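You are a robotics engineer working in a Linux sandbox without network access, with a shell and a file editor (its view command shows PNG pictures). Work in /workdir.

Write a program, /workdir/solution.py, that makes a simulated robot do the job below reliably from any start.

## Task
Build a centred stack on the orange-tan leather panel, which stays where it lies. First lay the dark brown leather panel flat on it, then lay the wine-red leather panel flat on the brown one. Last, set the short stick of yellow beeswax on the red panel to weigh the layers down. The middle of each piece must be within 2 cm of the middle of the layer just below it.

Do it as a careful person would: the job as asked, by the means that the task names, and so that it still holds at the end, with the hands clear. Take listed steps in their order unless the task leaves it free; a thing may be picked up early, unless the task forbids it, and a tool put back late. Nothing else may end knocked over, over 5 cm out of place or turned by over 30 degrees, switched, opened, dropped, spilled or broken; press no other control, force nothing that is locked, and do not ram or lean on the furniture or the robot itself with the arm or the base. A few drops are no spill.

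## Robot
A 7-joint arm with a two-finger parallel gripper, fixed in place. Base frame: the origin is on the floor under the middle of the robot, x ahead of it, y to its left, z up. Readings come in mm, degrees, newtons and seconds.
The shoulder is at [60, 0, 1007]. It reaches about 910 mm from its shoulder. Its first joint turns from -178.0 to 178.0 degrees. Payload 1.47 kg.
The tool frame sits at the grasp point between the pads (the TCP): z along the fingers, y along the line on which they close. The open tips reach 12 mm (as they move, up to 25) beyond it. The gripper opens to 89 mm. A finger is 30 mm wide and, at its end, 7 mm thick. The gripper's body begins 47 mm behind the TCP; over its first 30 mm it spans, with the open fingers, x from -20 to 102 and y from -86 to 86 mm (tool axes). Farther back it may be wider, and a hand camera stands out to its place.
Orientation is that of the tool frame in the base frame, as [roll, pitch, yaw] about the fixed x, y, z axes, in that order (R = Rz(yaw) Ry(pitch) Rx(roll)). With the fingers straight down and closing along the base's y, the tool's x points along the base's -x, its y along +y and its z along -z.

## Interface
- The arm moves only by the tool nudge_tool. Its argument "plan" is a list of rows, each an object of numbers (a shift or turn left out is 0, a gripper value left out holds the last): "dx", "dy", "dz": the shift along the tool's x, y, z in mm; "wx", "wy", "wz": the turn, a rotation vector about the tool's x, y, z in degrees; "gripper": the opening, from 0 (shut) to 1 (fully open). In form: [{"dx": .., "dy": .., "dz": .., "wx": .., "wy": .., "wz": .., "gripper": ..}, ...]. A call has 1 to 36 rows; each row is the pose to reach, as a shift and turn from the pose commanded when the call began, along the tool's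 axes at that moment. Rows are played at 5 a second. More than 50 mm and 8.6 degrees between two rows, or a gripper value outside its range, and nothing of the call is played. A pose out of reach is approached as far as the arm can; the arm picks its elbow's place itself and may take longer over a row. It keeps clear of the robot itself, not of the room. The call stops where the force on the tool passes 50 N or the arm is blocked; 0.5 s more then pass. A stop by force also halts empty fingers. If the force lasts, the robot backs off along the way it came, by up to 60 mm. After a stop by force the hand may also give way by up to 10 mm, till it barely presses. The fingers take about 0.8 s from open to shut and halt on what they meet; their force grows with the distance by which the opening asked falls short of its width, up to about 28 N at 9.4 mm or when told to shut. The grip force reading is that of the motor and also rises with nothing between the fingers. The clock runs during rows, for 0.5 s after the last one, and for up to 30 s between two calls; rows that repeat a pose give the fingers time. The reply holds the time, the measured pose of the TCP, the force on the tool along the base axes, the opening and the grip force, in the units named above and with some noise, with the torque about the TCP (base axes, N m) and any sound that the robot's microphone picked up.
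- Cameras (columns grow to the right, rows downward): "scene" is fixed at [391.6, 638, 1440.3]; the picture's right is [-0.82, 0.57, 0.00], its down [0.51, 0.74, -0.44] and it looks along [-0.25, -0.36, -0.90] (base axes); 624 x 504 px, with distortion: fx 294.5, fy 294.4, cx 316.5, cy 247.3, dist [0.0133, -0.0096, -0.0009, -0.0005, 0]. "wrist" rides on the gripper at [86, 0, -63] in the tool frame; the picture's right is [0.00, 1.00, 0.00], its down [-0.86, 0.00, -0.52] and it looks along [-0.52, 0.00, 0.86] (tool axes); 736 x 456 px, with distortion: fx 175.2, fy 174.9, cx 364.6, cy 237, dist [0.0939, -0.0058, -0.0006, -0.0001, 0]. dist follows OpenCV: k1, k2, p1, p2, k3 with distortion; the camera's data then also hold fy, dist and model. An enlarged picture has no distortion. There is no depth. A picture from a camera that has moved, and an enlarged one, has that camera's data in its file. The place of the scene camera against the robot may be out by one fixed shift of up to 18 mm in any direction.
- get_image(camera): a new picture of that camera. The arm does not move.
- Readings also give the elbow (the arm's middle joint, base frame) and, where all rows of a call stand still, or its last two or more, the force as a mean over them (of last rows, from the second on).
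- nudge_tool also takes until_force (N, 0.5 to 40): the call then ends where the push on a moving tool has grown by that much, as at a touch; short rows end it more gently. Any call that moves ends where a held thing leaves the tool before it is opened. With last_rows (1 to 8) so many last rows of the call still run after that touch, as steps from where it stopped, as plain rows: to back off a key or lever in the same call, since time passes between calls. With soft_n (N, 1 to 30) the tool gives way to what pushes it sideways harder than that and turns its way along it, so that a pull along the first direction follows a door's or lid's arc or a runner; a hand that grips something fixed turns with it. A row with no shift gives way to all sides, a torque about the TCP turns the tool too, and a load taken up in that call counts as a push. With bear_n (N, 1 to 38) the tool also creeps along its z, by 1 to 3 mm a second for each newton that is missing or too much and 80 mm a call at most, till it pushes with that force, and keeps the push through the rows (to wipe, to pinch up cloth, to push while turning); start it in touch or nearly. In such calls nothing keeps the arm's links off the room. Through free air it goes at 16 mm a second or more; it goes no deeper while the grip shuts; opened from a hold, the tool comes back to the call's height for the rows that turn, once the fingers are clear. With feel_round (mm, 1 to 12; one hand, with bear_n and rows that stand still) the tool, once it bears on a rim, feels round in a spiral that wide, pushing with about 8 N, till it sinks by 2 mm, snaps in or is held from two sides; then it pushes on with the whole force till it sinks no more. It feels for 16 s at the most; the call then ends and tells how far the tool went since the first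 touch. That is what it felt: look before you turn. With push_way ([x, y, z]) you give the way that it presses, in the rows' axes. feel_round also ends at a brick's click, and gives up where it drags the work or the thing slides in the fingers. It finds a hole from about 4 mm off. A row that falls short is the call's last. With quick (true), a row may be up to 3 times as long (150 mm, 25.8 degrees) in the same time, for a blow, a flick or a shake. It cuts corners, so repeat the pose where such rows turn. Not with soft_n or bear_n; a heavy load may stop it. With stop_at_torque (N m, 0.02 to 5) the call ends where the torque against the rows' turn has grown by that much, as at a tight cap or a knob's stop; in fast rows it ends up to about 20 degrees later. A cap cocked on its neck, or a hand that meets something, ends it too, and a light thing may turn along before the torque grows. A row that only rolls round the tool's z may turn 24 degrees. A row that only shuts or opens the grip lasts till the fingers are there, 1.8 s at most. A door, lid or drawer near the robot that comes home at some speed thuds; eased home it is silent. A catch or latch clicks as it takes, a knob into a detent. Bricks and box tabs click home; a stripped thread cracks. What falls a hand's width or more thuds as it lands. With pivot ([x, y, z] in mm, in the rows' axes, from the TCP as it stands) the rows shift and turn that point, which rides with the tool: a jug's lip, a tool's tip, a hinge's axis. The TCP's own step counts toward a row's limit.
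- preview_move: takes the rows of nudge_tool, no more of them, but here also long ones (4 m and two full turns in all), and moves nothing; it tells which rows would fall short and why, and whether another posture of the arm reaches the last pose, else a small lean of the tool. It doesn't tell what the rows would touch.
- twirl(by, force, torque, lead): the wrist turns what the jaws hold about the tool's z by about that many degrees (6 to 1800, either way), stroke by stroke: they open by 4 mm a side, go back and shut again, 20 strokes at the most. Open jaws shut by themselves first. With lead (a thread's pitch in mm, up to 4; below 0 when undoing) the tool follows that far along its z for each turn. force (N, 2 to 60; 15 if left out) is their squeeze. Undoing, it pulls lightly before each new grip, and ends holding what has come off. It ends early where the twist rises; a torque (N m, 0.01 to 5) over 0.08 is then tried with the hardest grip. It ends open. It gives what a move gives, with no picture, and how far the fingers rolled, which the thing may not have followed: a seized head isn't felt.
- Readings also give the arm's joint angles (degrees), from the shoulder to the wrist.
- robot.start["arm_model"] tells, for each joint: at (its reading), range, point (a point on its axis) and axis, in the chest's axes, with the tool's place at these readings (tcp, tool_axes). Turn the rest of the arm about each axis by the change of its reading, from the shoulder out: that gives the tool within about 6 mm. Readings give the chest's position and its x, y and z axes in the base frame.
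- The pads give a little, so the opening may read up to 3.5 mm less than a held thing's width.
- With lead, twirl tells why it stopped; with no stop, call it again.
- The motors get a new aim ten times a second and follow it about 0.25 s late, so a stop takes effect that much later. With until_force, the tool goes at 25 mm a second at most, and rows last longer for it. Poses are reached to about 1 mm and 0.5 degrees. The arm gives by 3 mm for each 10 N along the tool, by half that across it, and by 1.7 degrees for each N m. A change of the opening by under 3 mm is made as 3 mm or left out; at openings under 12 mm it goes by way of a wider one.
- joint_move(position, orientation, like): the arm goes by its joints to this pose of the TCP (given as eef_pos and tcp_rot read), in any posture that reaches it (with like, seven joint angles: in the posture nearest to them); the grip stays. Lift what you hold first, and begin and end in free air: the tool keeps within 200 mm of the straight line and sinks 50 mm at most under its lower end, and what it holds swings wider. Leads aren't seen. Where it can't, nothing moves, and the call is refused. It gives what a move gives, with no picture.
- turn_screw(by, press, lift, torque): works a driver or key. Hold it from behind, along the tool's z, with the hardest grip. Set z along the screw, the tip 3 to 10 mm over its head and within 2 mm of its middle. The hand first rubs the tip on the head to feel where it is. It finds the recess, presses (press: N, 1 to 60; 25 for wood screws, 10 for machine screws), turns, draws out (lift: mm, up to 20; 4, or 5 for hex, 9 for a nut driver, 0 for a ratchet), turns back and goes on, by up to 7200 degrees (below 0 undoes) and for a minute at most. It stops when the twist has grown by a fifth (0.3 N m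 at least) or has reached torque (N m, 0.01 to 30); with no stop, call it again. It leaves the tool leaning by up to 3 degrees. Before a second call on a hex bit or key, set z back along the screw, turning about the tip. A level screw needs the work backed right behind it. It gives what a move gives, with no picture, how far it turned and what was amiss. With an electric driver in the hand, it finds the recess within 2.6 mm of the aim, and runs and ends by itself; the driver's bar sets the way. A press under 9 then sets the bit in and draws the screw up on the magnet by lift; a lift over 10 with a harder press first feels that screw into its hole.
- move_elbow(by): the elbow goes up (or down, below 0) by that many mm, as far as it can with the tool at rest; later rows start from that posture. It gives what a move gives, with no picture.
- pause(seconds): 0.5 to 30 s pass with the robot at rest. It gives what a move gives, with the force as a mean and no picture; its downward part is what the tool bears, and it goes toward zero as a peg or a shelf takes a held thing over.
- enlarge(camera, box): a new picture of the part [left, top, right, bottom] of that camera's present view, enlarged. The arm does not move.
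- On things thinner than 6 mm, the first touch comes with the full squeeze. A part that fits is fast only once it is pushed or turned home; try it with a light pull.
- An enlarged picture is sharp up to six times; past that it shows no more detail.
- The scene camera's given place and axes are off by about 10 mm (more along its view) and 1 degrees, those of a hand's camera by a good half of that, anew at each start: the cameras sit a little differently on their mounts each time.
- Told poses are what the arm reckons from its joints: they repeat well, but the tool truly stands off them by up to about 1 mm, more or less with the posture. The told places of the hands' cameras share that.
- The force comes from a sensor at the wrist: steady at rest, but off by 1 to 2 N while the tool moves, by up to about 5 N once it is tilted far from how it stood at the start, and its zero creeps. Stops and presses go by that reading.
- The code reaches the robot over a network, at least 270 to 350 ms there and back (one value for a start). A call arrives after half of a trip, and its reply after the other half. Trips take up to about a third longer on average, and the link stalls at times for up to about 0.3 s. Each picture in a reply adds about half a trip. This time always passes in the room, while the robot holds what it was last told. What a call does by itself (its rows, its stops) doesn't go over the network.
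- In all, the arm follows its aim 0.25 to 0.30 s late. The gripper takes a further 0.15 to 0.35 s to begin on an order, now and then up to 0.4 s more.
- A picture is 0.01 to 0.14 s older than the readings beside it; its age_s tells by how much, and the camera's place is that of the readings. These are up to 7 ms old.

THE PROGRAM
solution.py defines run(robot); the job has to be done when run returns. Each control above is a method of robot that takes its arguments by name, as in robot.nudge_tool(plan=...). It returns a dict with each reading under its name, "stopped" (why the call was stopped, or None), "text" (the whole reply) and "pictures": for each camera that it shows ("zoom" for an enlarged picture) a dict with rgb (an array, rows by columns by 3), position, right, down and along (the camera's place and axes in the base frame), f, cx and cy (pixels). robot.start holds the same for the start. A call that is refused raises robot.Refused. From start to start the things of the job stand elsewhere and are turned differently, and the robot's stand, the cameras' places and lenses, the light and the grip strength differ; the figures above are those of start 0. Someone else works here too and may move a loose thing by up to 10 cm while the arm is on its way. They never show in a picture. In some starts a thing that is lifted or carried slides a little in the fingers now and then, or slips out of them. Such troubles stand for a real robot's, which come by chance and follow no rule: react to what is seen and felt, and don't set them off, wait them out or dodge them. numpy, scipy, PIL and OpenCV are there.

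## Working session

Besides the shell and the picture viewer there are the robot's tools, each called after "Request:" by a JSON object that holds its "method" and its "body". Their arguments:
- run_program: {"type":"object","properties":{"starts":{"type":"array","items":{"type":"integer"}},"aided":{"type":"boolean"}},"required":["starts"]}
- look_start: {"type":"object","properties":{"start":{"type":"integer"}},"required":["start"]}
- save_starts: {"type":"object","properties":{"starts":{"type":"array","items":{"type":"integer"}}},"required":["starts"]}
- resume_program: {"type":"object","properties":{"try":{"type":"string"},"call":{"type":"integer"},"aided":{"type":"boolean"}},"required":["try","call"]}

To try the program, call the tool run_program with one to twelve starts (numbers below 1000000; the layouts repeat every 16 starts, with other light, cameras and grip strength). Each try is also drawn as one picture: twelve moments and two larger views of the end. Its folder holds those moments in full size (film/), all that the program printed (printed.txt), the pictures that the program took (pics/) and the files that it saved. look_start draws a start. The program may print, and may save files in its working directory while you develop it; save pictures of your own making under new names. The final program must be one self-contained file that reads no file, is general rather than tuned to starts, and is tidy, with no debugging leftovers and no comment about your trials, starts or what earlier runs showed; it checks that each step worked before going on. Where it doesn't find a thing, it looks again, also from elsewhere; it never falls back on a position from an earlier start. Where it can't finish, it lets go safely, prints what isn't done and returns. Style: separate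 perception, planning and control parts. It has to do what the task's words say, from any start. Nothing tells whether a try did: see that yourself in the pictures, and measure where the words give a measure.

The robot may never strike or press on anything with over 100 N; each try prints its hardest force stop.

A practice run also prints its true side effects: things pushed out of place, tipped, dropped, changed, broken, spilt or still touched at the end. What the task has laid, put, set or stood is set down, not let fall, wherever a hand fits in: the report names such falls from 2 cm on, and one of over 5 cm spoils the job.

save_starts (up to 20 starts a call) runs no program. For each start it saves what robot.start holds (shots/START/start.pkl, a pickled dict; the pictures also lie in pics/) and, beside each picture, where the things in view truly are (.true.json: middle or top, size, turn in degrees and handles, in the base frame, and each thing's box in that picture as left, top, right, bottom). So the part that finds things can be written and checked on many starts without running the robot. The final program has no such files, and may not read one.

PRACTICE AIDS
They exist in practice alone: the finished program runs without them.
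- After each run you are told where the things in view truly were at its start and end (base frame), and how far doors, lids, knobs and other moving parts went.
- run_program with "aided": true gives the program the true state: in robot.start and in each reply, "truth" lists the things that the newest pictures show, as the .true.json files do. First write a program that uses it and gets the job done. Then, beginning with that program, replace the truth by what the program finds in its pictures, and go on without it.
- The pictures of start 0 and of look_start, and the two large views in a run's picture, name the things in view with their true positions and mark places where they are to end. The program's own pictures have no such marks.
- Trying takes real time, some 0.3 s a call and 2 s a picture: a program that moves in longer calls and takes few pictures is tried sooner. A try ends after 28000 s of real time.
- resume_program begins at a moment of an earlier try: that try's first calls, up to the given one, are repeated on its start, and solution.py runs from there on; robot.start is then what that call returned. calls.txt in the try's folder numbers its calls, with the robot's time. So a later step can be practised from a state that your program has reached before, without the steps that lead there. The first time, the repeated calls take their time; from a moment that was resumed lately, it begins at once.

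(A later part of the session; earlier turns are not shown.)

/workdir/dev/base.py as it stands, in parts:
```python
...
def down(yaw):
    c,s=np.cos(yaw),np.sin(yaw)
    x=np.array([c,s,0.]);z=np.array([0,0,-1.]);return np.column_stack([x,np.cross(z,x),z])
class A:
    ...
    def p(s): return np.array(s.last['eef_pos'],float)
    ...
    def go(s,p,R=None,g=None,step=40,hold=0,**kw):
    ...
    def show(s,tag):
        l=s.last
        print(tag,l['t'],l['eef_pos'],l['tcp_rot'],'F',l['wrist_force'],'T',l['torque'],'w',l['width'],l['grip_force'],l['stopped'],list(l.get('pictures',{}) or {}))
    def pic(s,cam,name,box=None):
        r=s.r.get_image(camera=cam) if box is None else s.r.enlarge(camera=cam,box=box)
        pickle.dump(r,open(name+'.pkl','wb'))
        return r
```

Request:
{"method": "run_program", "body": {"starts": [0], "aided": true}}

```text
start 0: the program crashed; ended at 9 s after 5 calls; force stops 0; side effects: none; picture: runs/002_start0/film.png
truly, at the start (base frame, mm): stiff leather panel middle [496.0, 363.0, 761.0], turned 176.0 degrees; stiff leather panel middle [607.0, 440.0, 761.0], turned -106.0 degrees; stiff leather panel middle [669.0, 235.0, 761.0], turned -175.0 degrees; beeswax block middle [382.0, 441.0, 770.0], turned -8.0 degrees; felt dauber middle [385.0, 362.0, 787.0], turned 180.0 degrees; nail brush middle [385.0, 232.0, 777.0], turned -90.0 degrees
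truly, at the end (base frame, mm): stiff leather panel middle [496.0, 363.0, 761.0], turned 176.0 degrees; stiff leather panel middle [607.0, 440.0, 761.0], turned -106.0 degrees; stiff leather panel middle [669.0, 235.0, 761.0], turned -175.0 degrees; beeswax block middle [382.0, 441.0, 770.0], turned -8.0 degrees; felt dauber middle [385.0, 362.0, 787.0], turned 180.0 degrees; stiff leather panel middle [585.0, 282.0, 761.0], turned 178.0 degrees; nail brush middle [385.0, 232.0, 777.0], turned -90.0 degrees; zip tape middle [759.0, 391.0, 762.0], turned to 0.0 degrees (shut 0.0, open 100.0); zip pull middle [759.0, 376.0, 765.0], turned to -0.0 degrees (shut 0.0, open 165.0); zip slider middle [759.0, 388.0, 762.0], slid to -0.0 (shut 0.0, open 312.0); zip tape middle [756.0, 330.0, 761.0], turned to 0.0 degrees (shut 0.0, open 100.0); zip tape middle [749.0, 271.0, 762.0], turned to -0.0 degrees (shut 0.0, open 100.0); zip tape middle [791.0, 414.0, 764.0], turned to 0.0 degrees (shut 0.0, open 100.0); zip tape middle [789.0, 346.0, 763.0], turned to -0.0 degrees (shut 0.0, open 100.0); two-way coil zip middle [740.0, 213.0, 764.0], turned 180.0 degrees; fine metal zip middle [789.0, 282.0, 764.0], turned -180.0 degrees
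truly, parts that move: zip tape turns from 0 (shut) to 100 (open) degrees: -0 at the start, -0 to -0 on the way, -0 at the end; zip tape turns from 0 (shut) to 100 (open) degrees: -0 at the start, -0 to -0 on the way, -0 at the end; zip tape turns from 0 (shut) to 100 (open) degrees: 0 at the start, 0 to 0 on the way, 0 at the end; zip tape turns from 0 (shut) to 100 (open) degrees: 0 at the start, 0 to 0 on the way, 0 at the end; zip pull turns from 0 (shut) to 165 (open) degrees: -0 at the start, -0 to -0 on the way, -0 at the end; zip slider slides from 0 (shut) to 312 (open) mm: -0 at the start, -0 to -0 on the way, -0 at the end; zip tape turns from 0 (shut) to 100 (open) degrees: 0 at the start, 0 to 0 on the way, 0 at the end; zip tape turns from 0 (shut) to 100 (open) degrees: -0 at the start, -0 to -0 on the way, -0 at the end
 'yaw': 176.0, 'tilt': 0, 'foot_top_z': [760.0, 763.0]}, {'name': 'stiff leather panel', 'centre': [607.0, 440.0, 761.0], 'size': [66.0, 130.0, 3.0], 'yaw': -106.0, 'tilt': 0, 'foot_top_z': [760.0, 763.0]}, {'name': 'stiff leather panel', 'centre': [669.0, 235.0, 761.0], 'size': [66.0, 130.0, 3.0], 'yaw': -175.0, 'tilt': 0, 'foot_top_z': [760.0, 763.0]}, {'name': 'beeswax block', 'centre': [382.0, 441.0, 770.0], 'size': [60.0, 40.0, 20.0], 'yaw': -8.0, 'tilt': 0, 'foot_top_z': [760.0, 780.0]}, {'name': 'felt dauber', 'centre': [385.0, 362.0, 787.0], 'size': [36.0, 36.0, 54.0], 'yaw': 180.0, 'tilt': 0, 'foot_top_z': [760.0, 814.0]}, {'name': 'nail brush', 'centre': [385.0, 232.0, 777.0], 'size': [95.0, 36.0, 34.0], 'yaw': -90.0, 'tilt': 0, 'foot_top_z': [760.0, 794.0]}]
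go 2.9 [450.4, 99.3, 950.3] [-180.0, 0.0, 179.9] F [-0.2, 0.0, 0.1] T [0.0, -0.03, 0.0] w 88.9 0.0 None []
t: 2.9
eef_pos: [450.4, 99.3, 950.3]
tcp_rot: [-180.0, 0.0, 179.9]
wrist_force: [-0.2, 0.0, 0.1]
torque: [0.0, -0.03, 0.0]
width: 88.9
grip_force: 0.0
joint angles: [58.0, -15.5, -41.0, 131.9, -11.6, 60.4, -156.1]
elbow: [68.1, -52.0, 1300.1]
joints allow a turn about the tool's z of: [340.0, -60.0]
chest position: [0.1, -0.1, 1006.9]
chest axes: [[1.0, 0.0, 0.0], [0.0, 1.0, 0.0], [0.0, 0.0, 1.0]]
dict_keys(['stopped', 'text', 't', 'eef_pos', 'tcp_rot', 'wrist_force', 'torque', 'width', 'grip_force', 'joint angles', 'elbow', "joints allow a turn about the tool's z of", 'chest position', 'chest axes', 'truth', 'pictures'])
go 7.0 [491.2, 404.6, 846.5] [179.9, 0.0, -102.9] F [0.4, -0.2, 0.1] T [0.02, 0.05, 0.0] w 88.9 0.1 None []
go 8.1 [491.8, 404.6, 846.1] [-180.0, 0.0, -102.9] F [-0.1, 0.0, 0.1] T [0.0, -0.03, 0.0] w 88.9 0.2 None []
Traceback (most recent call last):
  File "solution.py", line 45, in run
    a.go(spot+[0,0,760],R,step=2,until_force=2)
    ~~~~^^^^^^^^^^^^^^^^^^^^^^^^^^^^^^^^^^^^^^^
  File "solution.py", line 23, in go
    s.last=s.r.nudge_tool(plan=rows,**kw); s.show('go')
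           ~~~~~~~~~~~~~~^^^^^^^^^^^^^^^^
Refused: the rows must be a list of 1 to 36 entries
```

```bash
cd /workdir; cat dev/base.py > solution.py; cat >> solution.py <<'EOF'
def tr(r): return [(t['centre'],t['yaw'],t['tilt']) for t in r['truth'] if 'panel' in t['name']]
def run(robot):
    a=A(robot)
    R=down(np.radians(80))
    a.go([450,350,1000],R)
    print(a.last['joint angles'])
    a.pic('wrist','over')
    spot=np.array([490.,455,0])
    R=down(np.pi*0.5)
    a.go(spot+[0,0,830],R)
    for g in [1.0,0.9,0.84,0.74,0.6,0.45,0.0]:
        a.go(spot+[0,0,792],R,g=g,hold=2)
        a.go(spot+[0,0,760],R,step=2,until_force=2)
        if g==1.0: print(a.last['text'])
        a.last=robot.pause(seconds=0.5); a.show('pause')
        if g==0.84:
            a.pic('scene','touch',[170,260,300,380]); a.pic('wrist','touchw')
    a.go(spot+[0,0,860],R,g=0.86)
    b=np.array([496.,363,0]); R=down(np.radians(176-90))
    a.go(b+[0,0,860],R); a.pic('wrist','above')
    a.go(b+[0,0,785],R)
    a.go(b+[0,0,765],R,step=2,until_force=2)
    a.last=robot.pause(seconds=0.5); a.show('pause')
    a.go(a.p+[0,0,1.0],R,g=0.66,hold=3)
    a.last=robot.pause(seconds=0.5); a.show('pause')
    a.go(a.p+[0,0,40],R,step=10)
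    r=a.pic('wrist','held'); print(tr(r))
    a.pic('scene','helds',[150,230,290,370])
    o=np.array([607.,440,0]); R=down(np.radians(-106+90))
    a.go(o+[0,0,a.p[2]],R)
    r=a.pic('wrist','held2'); print(tr(r))
    a.go(o+[0,0,790],R)
    a.go(o+[0,0,770],R,step=2,until_force=2)
    a.last=robot.pause(seconds=0.5); a.show('pause')
    a.go(a.p,R,g=0.86,hold=2)
    a.go(a.p+[0,0,80],R)
    r=a.pic('wrist','after'); print(tr(r))
EOF
```

```text
(no output)
```

Request:
{"method": "run_program", "body": {"starts": [0], "aided": true}}

```text
start 0: the program ran to its end; ended at 71 s after 45 calls; force stops 0; side effects: none; picture: runs/003_start0/film.png
truly, at the start (base frame, mm): stiff leather panel middle [496.0, 363.0, 761.0], turned 176.0 degrees; stiff leather panel middle [607.0, 440.0, 761.0], turned -106.0 degrees; stiff leather panel middle [669.0, 235.0, 761.0], turned -175.0 degrees; beeswax block middle [382.0, 441.0, 770.0], turned -8.0 degrees; felt dauber middle [385.0, 362.0, 787.0], turned 180.0 degrees; nail brush middle [385.0, 232.0, 777.0], turned -90.0 degrees
truly, at the end (base frame, mm): stiff leather panel middle [606.0, 440.0, 764.0], turned 74.0 degrees; stiff leather panel middle [608.0, 440.0, 761.0], turned -106.0 degrees; stiff leather panel middle [669.0, 235.0, 761.0], turned -175.0 degrees; beeswax block middle [382.0, 441.0, 770.0], turned -8.0 degrees; zip tape middle [759.0, 391.0, 762.0], turned to 0.0 degrees (shut 0.0, open 100.0); stiff leather panel middle [585.0, 282.0, 761.0], turned 178.0 degrees; zip tape middle [791.0, 414.0, 764.0], turned to 0.0 degrees (shut 0.0, open 100.0); zip tape middle [756.0, 330.0, 761.0], turned to 0.0 degrees (shut 0.0, open 100.0); zip tape middle [789.0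, 346.0, 763.0], turned to -0.0 degrees (shut 0.0, open 100.0); zip pull middle [814.0, 434.0, 765.0], turned to -0.0 degrees (shut 0.0, open 165.0); zip slider middle [813.0, 424.0, 762.0], slid to -0.0 (shut 0.0, open 364.0); zip tape middle [815.0, 409.0, 763.0], turned to -0.0 degrees (shut 0.0, open 100.0); zip tape middle [811.0, 349.0, 762.0], turned to 0.0 degrees (shut 0.0, open 100.0); zip pull middle [833.0, 452.0, 765.0], turned to -0.0 degrees (shut 0.0, open 165.0); zip tape middle [832.0, 417.0, 761.0], turned to -0.0 degrees (shut 0.0, open 100.0); felt dauber middle [385.0, 362.0, 787.0], turned 180.0 degrees
truly, parts that move: zip tape turns from 0 (shut) to 100 (open) degrees: 0 at the start, 0 to 0 on the way, 0 at the end; zip pull turns from 0 (shut) to 165 (open) degrees: -0 at the start, -0 to -0 on the way, -0 at the end; zip tape turns from 0 (shut) to 100 (open) degrees: -0 at the start, -0 to -0 on the way, -0 at the end; zip slider slides from 0 (shut) to 312 (open) mm: -0 at the start, -0 to -0 on the way, -0 at the end; zip tape turns from 0 (shut) to 100 (open) degrees: 0 at the start, 0 to 0 on the way, 0 at the end; zip tape turns from 0 (shut) to 100 (open) degrees: 0 at the start, 0 to 0 on the way, 0 at the end; zip tape turns from 0 (shut) to 100 (open) degrees: -0 at the start, -0 to -0 on the way, -0 at the end; zip pull turns from 0 (shut) to 165 (open) degrees: -0 at the start, -0 to -0 on the way, -0 at the end
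changed by as much as was asked; the commanded pose now lies on the row's line, as far along as the tool got []
pause 44.3 [490.2, 454.7, 784.3] [179.8, -0.2, 89.7] F [-0.1, 0.2, -0.2] T [-0.04, -0.01, 0.0] w 0.0 23.3 None []
go 46.1 [490.5, 454.4, 860.3] [-179.8, -0.1, 90.1] F [-0.1, 0.1, -0.3] T [-0.02, -0.01, 0.0] w 76.7 0.0 None []
go 47.8 [495.7, 362.4, 860.1] [-179.9, -0.1, 86.1] F [0.0, -0.2, -0.2] T [0.03, 0.0, 0.0] w 76.4 0.0 None []
go 49.5 [496.3, 364.0, 785.4] [179.9, 0.3, 86.1] F [-0.2, 0.1, 0.6] T [0.0, -0.02, 0.0] w 76.7 0.0 None []
go 51.7 [496.1, 363.3, 776.8] [179.9, 0.3, 86.1] F [-0.1, 0.0, 0.6] T [0.01, -0.03, 0.0] w 76.7 0.0 stopped in row 7: the force on the tool changed by as much as was asked; the commanded pose now lies on the row's line, as far along as the tool got []
pause 53.0 [496.0, 363.3, 776.8] [179.9, 0.3, 86.1] F [0.0, -0.1, 0.4] T [0.02, -0.02, 0.0] w 76.7 0.0 None []
go 54.6 [496.5, 363.7, 779.7] [-180.0, -0.4, 86.0] F [-0.2, -0.4, 4.0] T [-0.02, 0.03, 0.0] w 66.0 18.9 None []
pause 56.0 [496.5, 363.7, 779.7] [-180.0, -0.4, 86.0] F [-0.5, -0.4, 3.8] T [-0.03, -0.01, 0.01] w 66.0 18.4 None []
go 57.6 [495.9, 363.6, 817.8] [-179.7, 0.0, 86.0] F [0.2, 0.0, -0.3] T [-0.01, 0.03, -0.01] w 66.0 18.7 None []
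[([496.0, 363.0, 799.0], 176.0, 1), ([608.0, 440.0, 761.0], -106.0, 0), ([669.0, 235.0, 761.0], -175.0, 0), ([585.0, 282.0, 761.0], 178.0, 0)]
go 62.2 [607.1, 439.2, 817.4] [-180.0, 0.0, -16.1] F [0.1, -0.1, 0.0] T [0.01, 0.01, -0.01] w 66.0 18.5 None []
[([606.0, 440.0, 799.0], 74.0, 0), ([608.0, 440.0, 761.0], -106.0, 0), ([669.0, 235.0, 761.0], -175.0, 0), ([585.0, 282.0, 761.0], 178.0, 0)]
go 63.9 [607.7, 440.7, 789.8] [179.9, 0.0, -16.0] F [0.1, 0.0, -0.8] T [-0.01, 0.02, 0.0] w 66.0 18.3 None []
go 66.0 [607.8, 440.7, 783.0] [-180.0, 0.0, -16.0] F [-0.3, 0.2, 0.1] T [-0.01, -0.06, 0.01] w 66.0 18.4 stopped in row 6: the force on the tool changed by as much as was asked; the commanded pose now lies on the row's line, as far along as the tool got []
pause 67.3 [607.1, 439.8, 783.1] [-180.0, 0.0, -16.1] F [0.0, -0.3, 0.4] T [0.03, -0.04, -0.01] w 66.0 18.4 None []
go 68.7 [607.1, 439.9, 783.1] [-180.0, 0.0, -16.1] F [0.0, -0.2, 0.1] T [0.04, 0.0, 0.0] w 75.9 0.0 None []
go 70.0 [606.7, 439.3, 862.5] [179.9, -0.2, -16.0] F [-0.1, -0.2, -0.6] T [0.02, 0.01, 0.01] w 75.9 0.1 None []
[([606.0, 440.0, 764.0], 74.0, 0), ([608.0, 440.0, 761.0], -106.0, 0), ([669.0, 235.0, 761.0], -175.0, 0), ([585.0, 282.0, 761.0], 178.0, 0)]
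```

```bash
cd /workdir/runs/003_start0; ls . pics film; head -50 printed.txt | cut -c1-190; head -20 calls.txt | cut -c1-200
```

```text
.:
above.pkl
after.pkl
calls.txt
film
film.png
held.pkl
held2.pkl
helds.pkl
over.pkl
pics
printed.txt
solution.py
touch.pkl
touchw.pkl

film:
00_0s.png
01_6s.png
02_12s.png
03_18s.png
04_23s.png
05_29s.png
06_43s.png
07_48s.png
08_55s.png
09_62s.png
10_67s.png
11_71s.png

pics:
000_scene.json
000_scene.png
000_wrist.json
000_wrist.png
002_wrist.json
002_wrist.png
017_zoom.json
017_zoom.png
018_wrist.json
018_wrist.png
036_wrist.json
036_wrist.png
045_wrist.json
045_wrist.png
046_zoom.json
046_zoom.png
049_wrist.json
049_wrist.png
056_wrist.json
056_wrist.png
go 3.4 [450.3, 349.5, 1000.1] [180.0, -0.1, 80.1] F [-0.2, -0.3, -0.2] T [0.05, -0.03, 0.0] w 88.9 0.1 None []
[51.2, 9.4, -10.2, 100.2, 1.8, 70.5, -39.6]
go 5.9 [490.8, 455.5, 830.7] [-179.9, 0.1, 89.9] F [-0.1, -0.1, 0.6] T [0.01, -0.02, 0.0] w 88.9 0.0 None []
go 7.3 [488.8, 455.0, 791.0] [179.9, -0.1, 89.9] F [-0.3, -0.1, 0.0] T [0.01, -0.05, 0.0] w 88.9 0.1 None []
go 10.3 [489.8, 455.2, 774.7] [179.9, -0.1, 89.9] F [-0.2, 0.1, 0.6] T [-0.02, -0.04, 0.01] w 88.9 0.0 stopped in row 11: the force on the tool changed by as much as was asked; the commanded
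t: 10.3
eef_pos: [489.8, 455.2, 774.7]
tcp_rot: [179.9, -0.1, 89.9]
wrist_force: [-0.2, 0.1, 0.6]
torque: [-0.02, -0.04, 0.01]
width: 88.9
grip_force: 0.0
joint angles: [51.7, 43.4, -6.4, 87.3, 5.7, 49.6, -46.6]
elbow: [213.0, 184.0, 1183.9]
joints allow a turn about the tool's z of: [250.0, -160.0]
chest position: [0.1, -0.1, 1006.9]
chest axes: [[1.0, 0.0, 0.0], [0.0, 1.0, 0.0], [0.0, 0.0, 1.0]]
stopped in row 11: the force on the tool changed by as much as was asked; the commanded pose now lies on the row's line, as far along as the tool got
pause 11.6 [489.9, 455.2, 774.8] [179.9, -0.1, 89.9] F [-0.1, 0.0, 0.3] T [-0.01, -0.02, 0.0] w 88.9 0.2 None []
go 13.3 [490.0, 454.6, 792.1] [-180.0, 0.1, 90.4] F [-0.2, 0.2, -0.3] T [-0.03, -0.03, 0.0] w 80.1 0.1 None []
go 16.2 [490.2, 454.9, 775.5] [-180.0, 0.1, 89.9] F [0.1, -0.1, 0.2] T [0.05, -0.01, 0.01] w 80.1 0.1 stopped in row 10: the force on the tool changed by as much as was asked; the commanded 
pause 17.5 [490.2, 454.8, 775.6] [-180.0, 0.1, 89.9] F [-0.2, -0.2, 0.1] T [0.05, -0.03, 0.01] w 80.1 0.1 None []
go 18.9 [489.4, 455.6, 791.8] [-180.0, 0.1, 89.9] F [-0.1, 0.1, -0.1] T [-0.01, -0.01, 0.0] w 74.9 0.2 None []
go 21.6 [490.2, 455.0, 777.3] [-180.0, 0.1, 89.9] F [-0.4, -0.2, 0.3] T [0.01, -0.07, 0.0] w 74.9 0.1 stopped in row 9: the force on the tool changed by as much as was asked; the commanded p
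pause 22.9 [490.3, 455.0, 777.4] [-180.0, 0.1, 89.9] F [-0.2, -0.1, -0.1] T [0.01, -0.04, 0.0] w 74.9 0.1 None []
go 25.4 [489.7, 454.6, 791.9] [179.8, -0.1, 90.4] F [-0.3, 0.0, -0.2] T [0.0, -0.05, 0.0] w 66.0 0.0 None []
go 27.8 [490.1, 455.5, 779.9] [-179.8, -0.3, 89.9] F [-0.4, -0.2, 0.7] T [0.02, -0.02, -0.01] w 66.0 0.1 stopped in row 8: the force on the tool changed by as much as was asked; the commande
pause 29.1 [490.2, 455.4, 779.9] [-179.8, -0.3, 89.9] F [-0.4, -0.1, 0.4] T [0.01, -0.03, 0.0] w 66.0 0.0 None []
go 30.6 [490.1, 454.2, 791.7] [179.8, -0.1, 89.9] F [-0.1, -0.2, -0.3] T [0.03, -0.02, 0.0] w 52.8 0.1 None []
go 32.8 [489.4, 454.7, 782.4] [180.0, 0.1, 90.2] F [0.0, 0.2, 0.3] T [0.0, -0.01, 0.0] w 52.8 0.4 stopped in row 7: the force on the tool changed by as much as was asked; the commanded pose 
pause 34.1 [489.4, 454.7, 782.4] [180.0, 0.2, 90.2] F [-0.3, 0.1, 0.2] T [0.0, -0.03, 0.01] w 52.8 0.1 None []
go 36.1 [490.0, 455.5, 791.5] [180.0, 0.2, 90.2] F [-0.2, 0.2, -0.3] T [-0.04, -0.02, 0.0] w 40.0 0.0 None []
go 38.1 [490.0, 455.7, 783.9] [180.0, 0.2, 90.2] F [-0.5, -0.1, 0.4] T [-0.03, -0.04, 0.0] w 40.0 0.0 stopped in row 6: the force on the tool changed by as much as was asked; the commanded p
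pause 39.4 [490.1, 455.8, 783.9] [180.0, 0.2, 90.2] F [-0.2, 0.0, 0.1] T [-0.01, -0.02, 0.01] w 40.0 0.1 None []
go 40.9 [490.2, 454.6, 792.2] [179.8, -0.2, 89.7] F [-0.1, 0.0, -0.3] T [0.0, 0.0, 0.0] w 0.0 22.1 None []
go 43.0 [490.2, 454.7, 784.3] [179.8, -0.2, 89.7] F [-0.2, 0.2, 0.0] T [-0.06, -0.01, 0.01] w 0.0 22.6 stopped in row 7: the force on the tool changed by as much as was asked; the commanded 
pause 44.3 [490.2, 454.7, 784.3] [179.8, -0.2, 89.7] F [-0.1, 0.2, -0.2] T [-0.04, -0.01, 0.0] w 0.0 23.3 None []
go 46.1 [490.5, 454.4, 860.3] [-179.8, -0.1, 90.1] F [-0.1, 0.1, -0.3] T [-0.02, -0.01, 0.0] w 76.7 0.0 None []
go 47.8 [495.7, 362.4, 860.1] [-179.9, -0.1, 86.1] F [0.0, -0.2, -0.2] T [0.03, 0.0, 0.0] w 76.4 0.0 None []
go 49.5 [496.3, 364.0, 785.4] [179.9, 0.3, 86.1] F [-0.2, 0.1, 0.6] T [0.0, -0.02, 0.0] w 76.7 0.0 None []
go 51.7 [496.1, 363.3, 776.8] [179.9, 0.3, 86.1] F [-0.1, 0.0, 0.6] T [0.01, -0.03, 0.0] w 76.7 0.0 stopped in row 7: the force on the tool changed by as much as was asked; the commanded pos
pause 53.0 [496.0, 363.3, 776.8] [179.9, 0.3, 86.1] F [0.0, -0.1, 0.4] T [0.02, -0.02, 0.0] w 76.7 0.0 None []
go 54.6 [496.5, 363.7, 779.7] [-180.0, -0.4, 86.0] F [-0.2, -0.4, 4.0] T [-0.02, 0.03, 0.0] w 66.0 18.9 None []
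pause 56.0 [496.5, 363.7, 779.7] [-180.0, -0.4, 86.0] F [-0.5, -0.4, 3.8] T [-0.03, -0.01, 0.01] w 66.0 18.4 None []
go 57.6 [495.9, 363.6, 817.8] [-179.7, 0.0, 86.0] F [0.2, 0.0, -0.3] T [-0.01, 0.03, -0.01] w 66.0 18.7 None []
[([496.0, 363.0, 799.0], 176.0, 1), ([608.0, 440.0, 761.0], -106.0, 0), ([669.0, 235.0, 761.0], -175.0, 0), ([585.0, 282.0, 761.0], 178.0, 0)]
go 62.2 [607.1, 439.2, 817.4] [-180.0, 0.0, -16.1] F [0.1, -0.1, 0.0] T [0.01, 0.01, -0.01] w 66.0 18.5 None []
[([606.0, 440.0, 799.0], 74.0, 0), ([608.0, 440.0, 761.0], -106.0, 0), ([669.0, 235.0, 761.0], -175.0, 0), ([585.0, 282.0, 761.0], 178.0, 0)]
go 63.9 [607.7, 440.7, 789.8] [179.9, 0.0, -16.0] F [0.1, 0.0, -0.8] T [-0.01, 0.02, 0.0] w 66.0 18.3 None []
go 66.0 [607.8, 440.7, 783.0] [-180.0, 0.0, -16.0] F [-0.3, 0.2, 0.1] T [-0.01, -0.06, 0.01] w 66.0 18.4 stopped in row 6: the force on the tool changed by as much as was asked; the commande
1 3.4 s nudge_tool
2 3.7 s get_image
3 5.9 s nudge_tool
4 7.3 s nudge_tool
5 10.3 s nudge_tool
6 11.6 s pause
7 13.3 s nudge_tool
8 16.2 s nudge_tool
9 17.5 s pause
10 18.9 s nudge_tool
11 21.6 s nudge_tool
12 22.9 s pause
13 23.3 s enlarge
14 23.8 s get_image
15 25.4 s nudge_tool
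16 27.8 s nudge_tool
17 29.1 s pause
18 30.6 s nudge_tool
19 32.8 s nudge_tool
20 34.1 s pause
```

View /workdir/runs/003_start0/film.png

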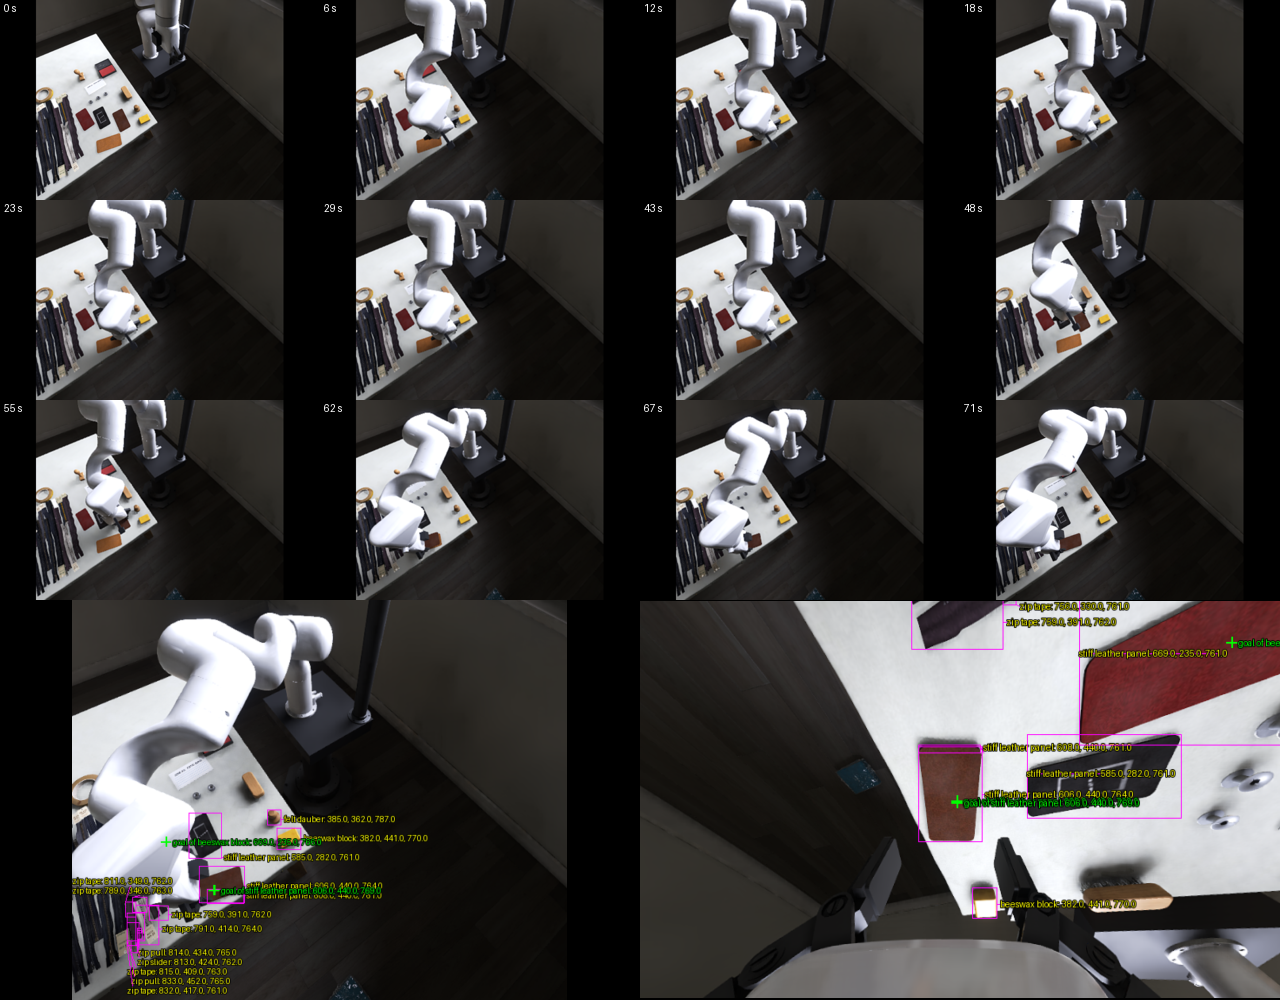

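View /workdir/pics/a.png

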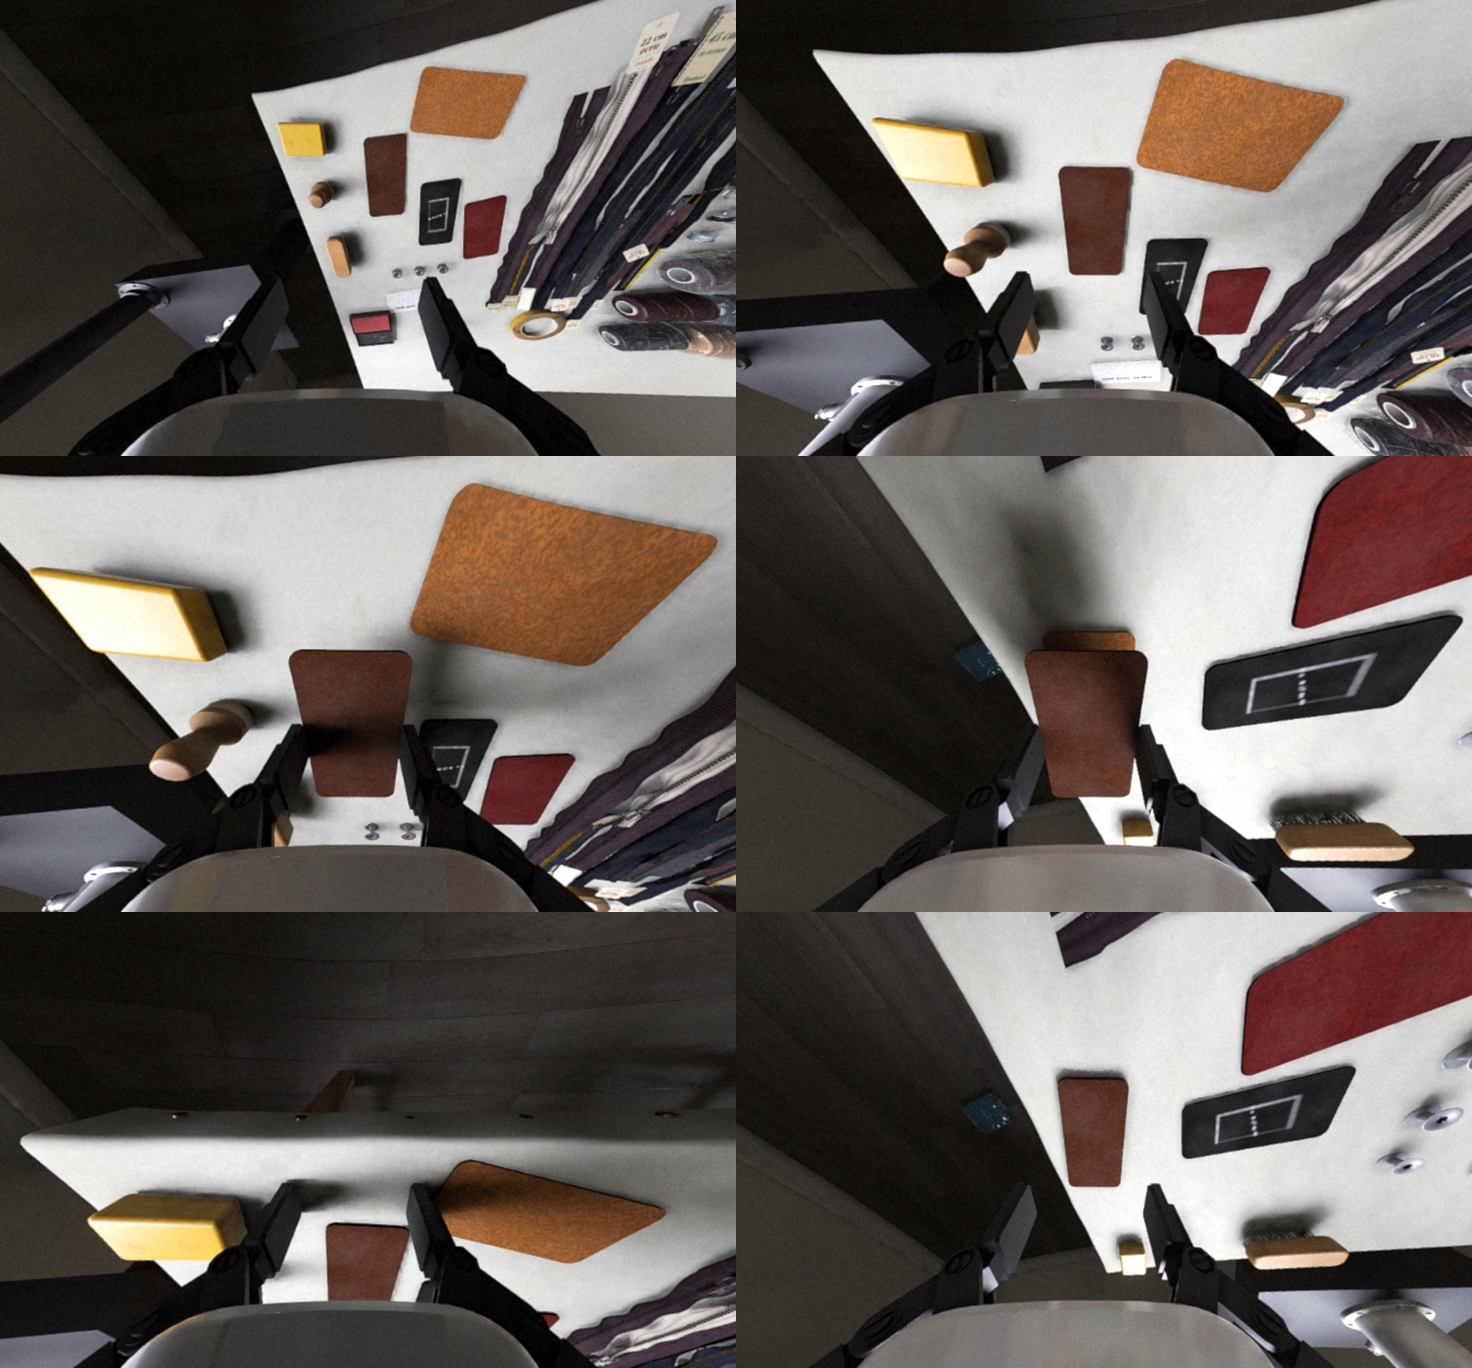

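```bash
cd /workdir; cat shots/5/pics/000_scene.json; echo; cat dev/base.py > solution.py; cat >> solution.py <<'EOF'
def run(robot):
    a=A(robot)
    c=robot.start['pictures']['scene']
    p=c['position']+420*c['along']
    p[2]=max(p[2],1000)
    print(p)
    v=p-c['position']; v/=np.linalg.norm(v)
    z=np.array([0,0,-1.]); z-=v*(z@v); z/=np.linalg.norm(z)
    for k,x in enumerate([-v,np.cross(z,v)]):
        R=np.column_stack([x,np.cross(z,x),z])
        try:
            a.last=robot.joint_move(position=list(p),orientation=list(Rot.from_matrix(R).as_euler('xyz',degrees=True)))
        except robot.Refused as e:
            print(e); continue
        a.show('jm')
        for g in ([0.85,0.55] if k==0 else [0.85]):
            a.go(a.p,a.R,g=g,hold=3)
            d=p-c['position']; u=c['cx']+c['f']*(d@c['right'])/(d@c['along']); w=c['cy']+c['f']*(d@c['down'])/(d@c['along'])
            r=a.pic('scene','x',[int(u-90),int(w-110),int(u+90),int(w+35)])
            pickle.dump((r['pictures']['zoom'],a.p,a.R,a.last['width']),open(f'fing{k}_{g}.pkl','wb'))
EOF
```

```text
{"position": [58.6, 624.0, 1291.5], "right": [-0.9487, -0.3163, 0.0], "down": [-0.1769, 0.5308, -0.8288], "along": [0.2621, -0.7863, -0.5595], "f": 313.2, "cx": 316.5, "cy": 247.3, "fy": 313.1, "dist": [0.0133, -0.0096, -0.0009, -0.0005, 0], "model": "radial", "age_s": 0.041}
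```

Request:
{"method": "run_program", "body": {"starts": [5], "aided": true}}

```text
start 5: the program ran to its end; ended at 13 s after 8 calls; force stops 0; side effects: none; picture: runs/004_start5/film.png
truly, at the start (base frame, mm): stiff leather panel middle [525.0, 219.0, 761.0], turned 176.0 degrees; stiff leather panel middle [464.0, 364.0, 761.0], turned 80.0 degrees; stiff leather panel middle [438.0, 98.0, 761.0], turned -175.0 degrees; beeswax block middle [311.0, 406.0, 770.0], turned -78.0 degrees; empty bobbin middle [450.0, -48.0, 766.0], turned -100.0 degrees; empty bobbin middle [500.0, -48.0, 766.0], turned -140.0 degrees; nail brush middle [335.0, 32.0, 777.0], turned -90.0 degrees; stiff leather panel middle [535.0, 82.0, 761.0], turned 178.0 degrees; empty bobbin middle [550.0, -48.0, 766.0], turned 180.0 degrees; felt dauber middle [335.0, 162.0, 787.0], turned 180.0 degrees; job card middle [482.0, -147.0, 761.0], turned -176.0 degrees; zip tape middle [675.0, 30.0, 763.0], turned to -0.0 degrees (shut 0.0, open 100.0); zip tape middle [680.0, 95.0, 762.0], turned to -0.0 degrees (shut 0.0, open 100.0); zip tape middle [710.0, 50.0, 762.0], turned to 0.0 degrees (shut 0.0, open 100.0); zip tape middle [685.0, 153.0, 762.0], turned to 0.0 degrees (shut 0.0, open 100.0); gold-toothed zip middle [713.0, 118.0, 762.0], turned 180.0 degrees
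truly, at the end (base frame, mm): stiff leather panel middle [525.0, 219.0, 761.0], turned 176.0 degrees; stiff leather panel middle [464.0, 364.0, 761.0], turned 80.0 degrees; stiff leather panel middle [438.0, 98.0, 761.0], turned -175.0 degrees; beeswax block middle [311.0, 406.0, 770.0], turned -78.0 degrees; felt dauber middle [335.0, 162.0, 787.0], turned 180.0 degrees; nail brush middle [335.0, 32.0, 777.0], turned -90.0 degrees
truly, parts that move: zip tape turns from 0 (shut) to 100 (open) degrees: -0 at the start, -0 to -0 on the way, -0 at the end; zip tape turns from 0 (shut) to 100 (open) degrees: -0 at the start, -0 to -0 on the way, -0 at the end; zip tape turns from 0 (shut) to 100 (open) degrees: 0 at the start, 0 to 0 on the way, 0 at the end; zip tape turns from 0 (shut) to 100 (open) degrees: 0 at the start, 0 to 0 on the way, 0 at the end
[ 168.682  293.754 1056.51 ]
jm 2.5 [168.4, 293.7, 1056.4] [-180.0, -34.0, 108.5] F [0.1, 1.8, -2.5] T [-0.03, 0.07, 0.05] w 88.8 0.0 None []
go 4.7 [168.6, 293.9, 1056.4] [-180.0, -33.9, 108.5] F [0.0, 1.7, -2.7] T [0.01, 0.08, 0.05] w 75.9 0.1 None []
go 7.3 [168.6, 293.9, 1056.4] [-180.0, -33.9, 108.5] F [0.0, 1.6, -2.6] T [0.02, 0.07, 0.04] w 48.9 0.1 None []
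jm 10.3 [168.6, 293.4, 1056.0] [145.9, -0.1, -161.6] F [0.0, 1.8, -2.4] T [-0.04, 0.05, 0.06] w 48.9 0.1 None []
go 12.6 [168.5, 293.5, 1055.9] [145.9, -0.1, -161.5] F [-0.1, 1.7, -2.4] T [-0.02, 0.04, 0.05] w 75.9 0.1 None []
```

```bash
cd /workdir/runs/004_start5; python3 -c "
import cv2,numpy as np,pickle
out=[]
for f,ax in [('fing0_0.85',1),('fing1_0.85',0)]:
    c,p,R,w=pickle.load(open(f+'.pkl','rb'))
    s=4
    u,v=np.meshgrid(np.arange(-100,110,1/s)[:750],np.arange(-110,40,1/s))
    P=p+u[...,None]*R[:,ax]+v[...,None]*R[:,2]-c['position']
    X=c['cx']+c['f']*(P@c['right'])/(P@c['along']);Y=c['cy']+c['f']*(P@c['down'])/(P@c['along'])
    im=cv2.remap(c['rgb'][:,:,::-1],X.astype('f4'),Y.astype('f4'),1)
    im=(255*(im/255.)**0.5).astype('u1')
    for k in range(-100,100,20):
        cv2.line(im,((k+100)*s,0),((k+100)*s,600),(0,255,0),1);cv2.putText(im,str(k),((k+100)*s,12),0,.4,(0,0,255))
    for k in range(-100,40,20):
        cv2.line(im,(0,(k+110)*s),(800,(k+110)*s),(0,255,0),1);cv2.putText(im,str(k),(0,(k+110)*s),0,.4,(0,0,255))
    out.append(im)
cv2.imwrite('/workdir/pics/a.png',np.hstack(out))
"
```

```text
(no output)
```

View /workdir/pics/a.png

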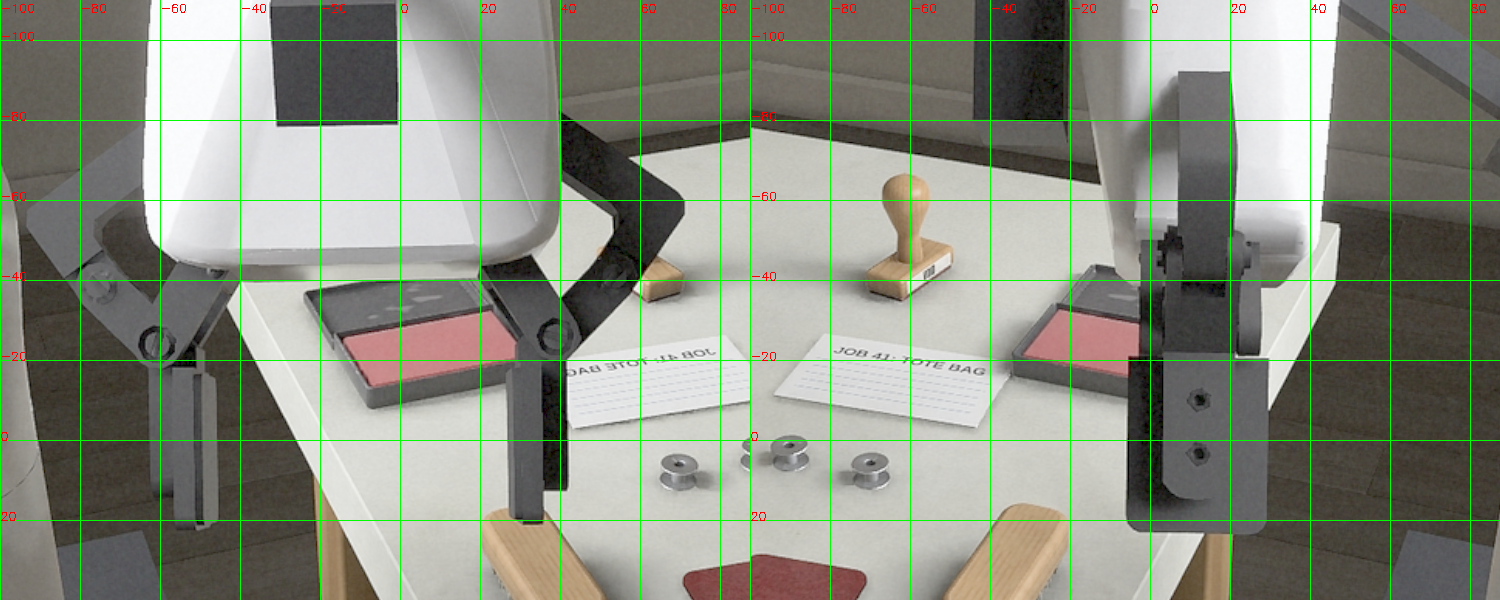

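```bash
cd /workdir; cat dev/base.py > solution.py; cat >> solution.py <<'EOF'
def reach(w): return -29.6+np.sqrt(55**2-(w/2-8.5)**2)
def att(yaw,lean): return down(np.radians(yaw))@Rot.from_euler('y',lean,degrees=True).as_matrix()
def run(robot):
    a=A(robot); a.show=lambda t:None
    def near(b):
        r=robot.get_image(camera='wrist')
        t=min([t for t in r['truth'] if 'panel' in t['name']],key=lambda t:np.hypot(*(np.array(t['centre'])-b)[:2]))
        return t
    a.go([300,400,960],att(110,0)); a.go([250,450,900],att(50,0))
    b=np.array([165.,664,760]); b=np.array([184.,379,760]); yaw=-130+90
    for lean,s in [(10,0),(20,0),(28,0),(0,-35),(15,-30),(25,-25)]:
        R=att(yaw,lean); ax=down(np.radians(yaw))[:,0]
        tip=lambda w: reach(w)*R[:,2]-(13*R[:,0] if lean else 0)
        c=b+s*ax
        a.go(c-tip(76)+[0,0,70],R,g=76/89); a.go(c-tip(76)+[0,0,8],R)
        a.go(c-tip(76)+[0,0,-5],R,step=2,until_force=2)
        z0=(a.p+tip(76))[2]
        a.go(a.p-1.8*R[:,2],R,g=55/89,hold=3); A.show(a,'closed')
        a.go(a.p+[0,0,18],R,step=10); t1=near(b)
        p=a.p; a.go(p+[30,60,0],R); a.go(p,R); t2=near(b); w=a.last['width']
        a.go(a.p+[0,0,-24],R,step=2,until_force=2); z1=(a.p+tip(66))[2]
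        a.go(a.p,R,g=76/89,hold=2); a.go(a.p+[0,0,70],R); t3=near(b)
        print(lean,s,'touch',round(z0,1),round(z1,1),w,[(t['centre'],t['yaw'],t['tilt']) for t in (t1,t2,t3)])
        b=np.array(t3['centre']);b[2]=760; yaw=t3['yaw']+90
    a.go([300,400,900],att(50,0))
    try:
        a.last=robot.joint_move(position=[350,450,1000],orientation=list(Rot.from_matrix(att(50,100)).as_euler('xyz',degrees=True)))
        a.last=robot.joint_move(position=[400,450,1100],orientation=list(Rot.from_matrix(att(230,-130)).as_euler('xyz',degrees=True)))
    except robot.Refused as e: print(e)
    a.pic('wrist','up'); a.pic('scene','up2')
EOF
```

```text
(no output)
```

Request:
{"method": "run_program", "body": {"starts": [15], "aided": true}}

```text
start 15: the program ran to its end; ended at 126 s after 85 calls; force stops 0; side effects: brush was pushed out of place; picture: runs/005_start15/film.png
truly, at the start (base frame, mm): stiff leather panel middle [165.0, 664.0, 761.0], turned -139.0 degrees; stiff leather panel middle [206.0, 735.0, 761.0], turned -142.0 degrees; stiff leather panel middle [184.0, 379.0, 761.0], turned -130.0 degrees; beeswax block middle [3.0, 518.0, 770.0], turned 15.0 degrees; nail brush middle [241.0, 425.0, 777.0], turned -45.0 degrees; empty bobbin middle [379.0, 450.0, 766.0], turned -55.0 degrees; ink pad middle [460.0, 248.0, 768.0], turned -135.0 degrees; job card middle [471.0, 402.0, 761.0], turned -131.0 degrees; empty bobbin middle [414.0, 485.0, 766.0], turned -95.0 degrees; empty bobbin middle [450.0, 520.0, 766.0], turned -135.0 degrees; rubber stamp middle [591.0, 351.0, 799.0], turned -55.0 degrees; zip tape middle [526.0, 499.0, 763.0], turned to -0.0 degrees (shut 0.0, open 100.0); zip tape middle [485.0, 548.0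, 762.0], turned to -0.0 degrees (shut 0.0, open 100.0); felt dauber middle [149.0, 517.0, 787.0], turned -135.0 degrees; stiff leather panel middle [347.0, 602.0, 761.0], turned -137.0 degrees; zip tape middle [447.0, 593.0, 762.0], turned to 0.0 degrees (shut 0.0, open 100.0)
truly, at the end (base frame, mm): stiff leather panel middle [165.0, 664.0, 761.0], turned -139.0 degrees; stiff leather panel middle [206.0, 735.0, 761.0], turned -142.0 degrees; stiff leather panel middle [185.0, 376.0, 761.0], turned -128.0 degrees; beeswax block middle [3.0, 518.0, 770.0], turned 15.0 degrees; empty bobbin middle [379.0, 450.0, 766.0], turned -55.0 degrees; empty bobbin middle [414.0, 485.0, 766.0], turned -95.0 degrees; nail brush middle [273.0, 473.0, 777.0], turned -58.0 degrees; empty bobbin middle [450.0, 520.0, 766.0], turned -135.0 degrees; job card middle [471.0, 402.0, 761.0], turned -131.0 degrees; zip tape middle [485.0, 548.0, 762.0], turned to -0.0 degrees (shut 0.0, open 100.0); zip tape middle [526.0, 499.0, 763.0], turned to -0.0 degrees (shut 0.0, open 100.0); zip tape middle [447.0, 593.0, 762.0], turned to 0.0 degrees (shut 0.0, open 100.0); stiff leather panel middle [347.0, 602.0, 761.0], turned -137.0 degrees; zip tape middle [537.0, 538.0, 762.0], turned to 0.0 degrees (shut 0.0, open 100.0); gold-toothed zip middle [491.0, 587.0, 762.0], turned -135.0 degrees; rubber stamp middle [591.0, 351.0, 799.0], turned -55.0 degrees
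truly, parts that move: zip tape turns from 0 (shut) to 100 (open) degrees: -0 at the start, -0 to -0 on the way, -0 at the end; zip tape turns from 0 (shut) to 100 (open) degrees: -0 at the start, -0 to -0 on the way, -0 at the end; zip tape turns from 0 (shut) to 100 (open) degrees: 0 at the start, 0 to 0 on the way, 0 at the end; zip tape turns from 0 (shut) to 100 (open) degrees: -0 at the start, -0 to -0 on the way, -0 at the end; zip slider slides from 0 (shut) to 103 (open) mm: 0 at the start, 0 to 0 on the way, 0 at the end; zip tape turns from 0 (shut) to 100 (open) degrees: 0 at the start, 0 to 0 on the way, 0 at the end; zip tape turns from 0 (shut) to 100 (open) degrees: 0 at the start, 0 to 0 on the way, 0 at the end; lower zip slider slides from 0 (shut) to 344 (open) mm: -0 at the start, -0 to -0 on the way, -0 at the end
closed 13.4 [191.2, 373.4, 781.8] [-180.0, -9.9, -40.0] F [0.0, -0.1, 3.4] T [0.04, 0.04, 0.01] w 66.0 27.0 None []
10 0 touch 760.0 760.3 66.0 [([184.0, 379.0, 778.0], -130.0, 0), ([184.0, 379.0, 779.0], -130.0, 0), ([184.0, 379.0, 761.0], -130.0, 0)]
closed 31.2 [188.2, 375.7, 783.3] [180.0, -20.0, -39.9] F [-0.5, 0.5, 2.9] T [0.05, 0.04, 0.0] w 66.0 28.0 None []
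20 0 touch 760.3 760.8 66.0 [([184.0, 379.0, 778.0], -130.0, 0), ([184.0, 377.0, 777.0], -130.0, 0), ([184.0, 378.0, 761.0], -130.0, 0)]
closed 48.5 [186.5, 376.6, 784.1] [-180.0, -27.9, -40.3] F [0.0, 1.0, 2.2] T [0.02, 0.08, -0.01] w 66.0 27.9 None []
28 0 touch 760.6 760.6 66.0 [([185.0, 378.0, 779.0], -129.0, 0), ([184.0, 376.0, 778.0], -130.0, 0), ([185.0, 376.0, 761.0], -129.0, 0)]
closed 66.5 [158.3, 397.8, 779.4] [180.0, 0.0, -39.2] F [0.1, 0.3, 2.7] T [-0.07, 0.07, -0.01] w 66.0 27.1 None []
0 -35 touch 759.8 759.9 66.0 [([184.0, 376.0, 778.0], -129.0, 0), ([185.0, 376.0, 779.0], -129.0, 0), ([185.0, 376.0, 761.0], -129.0, 0)]
closed 83.9 [167.8, 390.3, 782.6] [-179.9, -14.6, -39.4] F [-0.9, -0.6, 3.8] T [-0.06, 0.13, 0.01] w 66.0 27.5 None []
15 -30 touch 760.1 760.3 66.0 [([185.0, 376.0, 779.0], -128.0, 1), ([185.0, 376.0, 778.0], -129.0, 0), ([185.0, 376.0, 761.0], -129.0, 0)]
closed 101.5 [168.5, 389.0, 784.0] [-180.0, -24.6, -38.9] F [-0.3, 0.9, 2.5] T [0.03, 0.0, 0.01] w 66.0 27.8 None []
25 -25 touch 760.7 760.6 66.0 [([185.0, 376.0, 779.0], -129.0, 0), ([184.0, 376.0, 779.0], -129.0, 0), ([185.0, 376.0, 761.0], -128.0, 0)]
```

```bash
cd /workdir/runs/005_start15/pics; ls | tail -4; python3 -c "
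import cv2,numpy as np,glob
w=cv2.imread(sorted(glob.glob('*wrist.png'))[-1]);s=cv2.imread(sorted(glob.glob('*scene.png'))[-1])
cv2.imwrite('/workdir/pics/a.png',np.hstack([w,s[:456]]))
"; cat $(ls *wrist.json | tail -1)
```

```text
104_wrist.json
104_wrist.png
105_scene.json
105_scene.png
{"position": [405.3, 456.4, 996.6], "right": [-0.7676, 0.641, -0.0013], "down": [-0.6069, -0.726, 0.3235], "along": [0.2065, 0.2492, 0.9462], "f": 175.2, "cx": 364.6, "cy": 237.0, "fy": 174.9, "dist": [0.0939, -0.0058, -0.0006, -0.0001, 0], "model": "radial", "age_s": 0.028}
```

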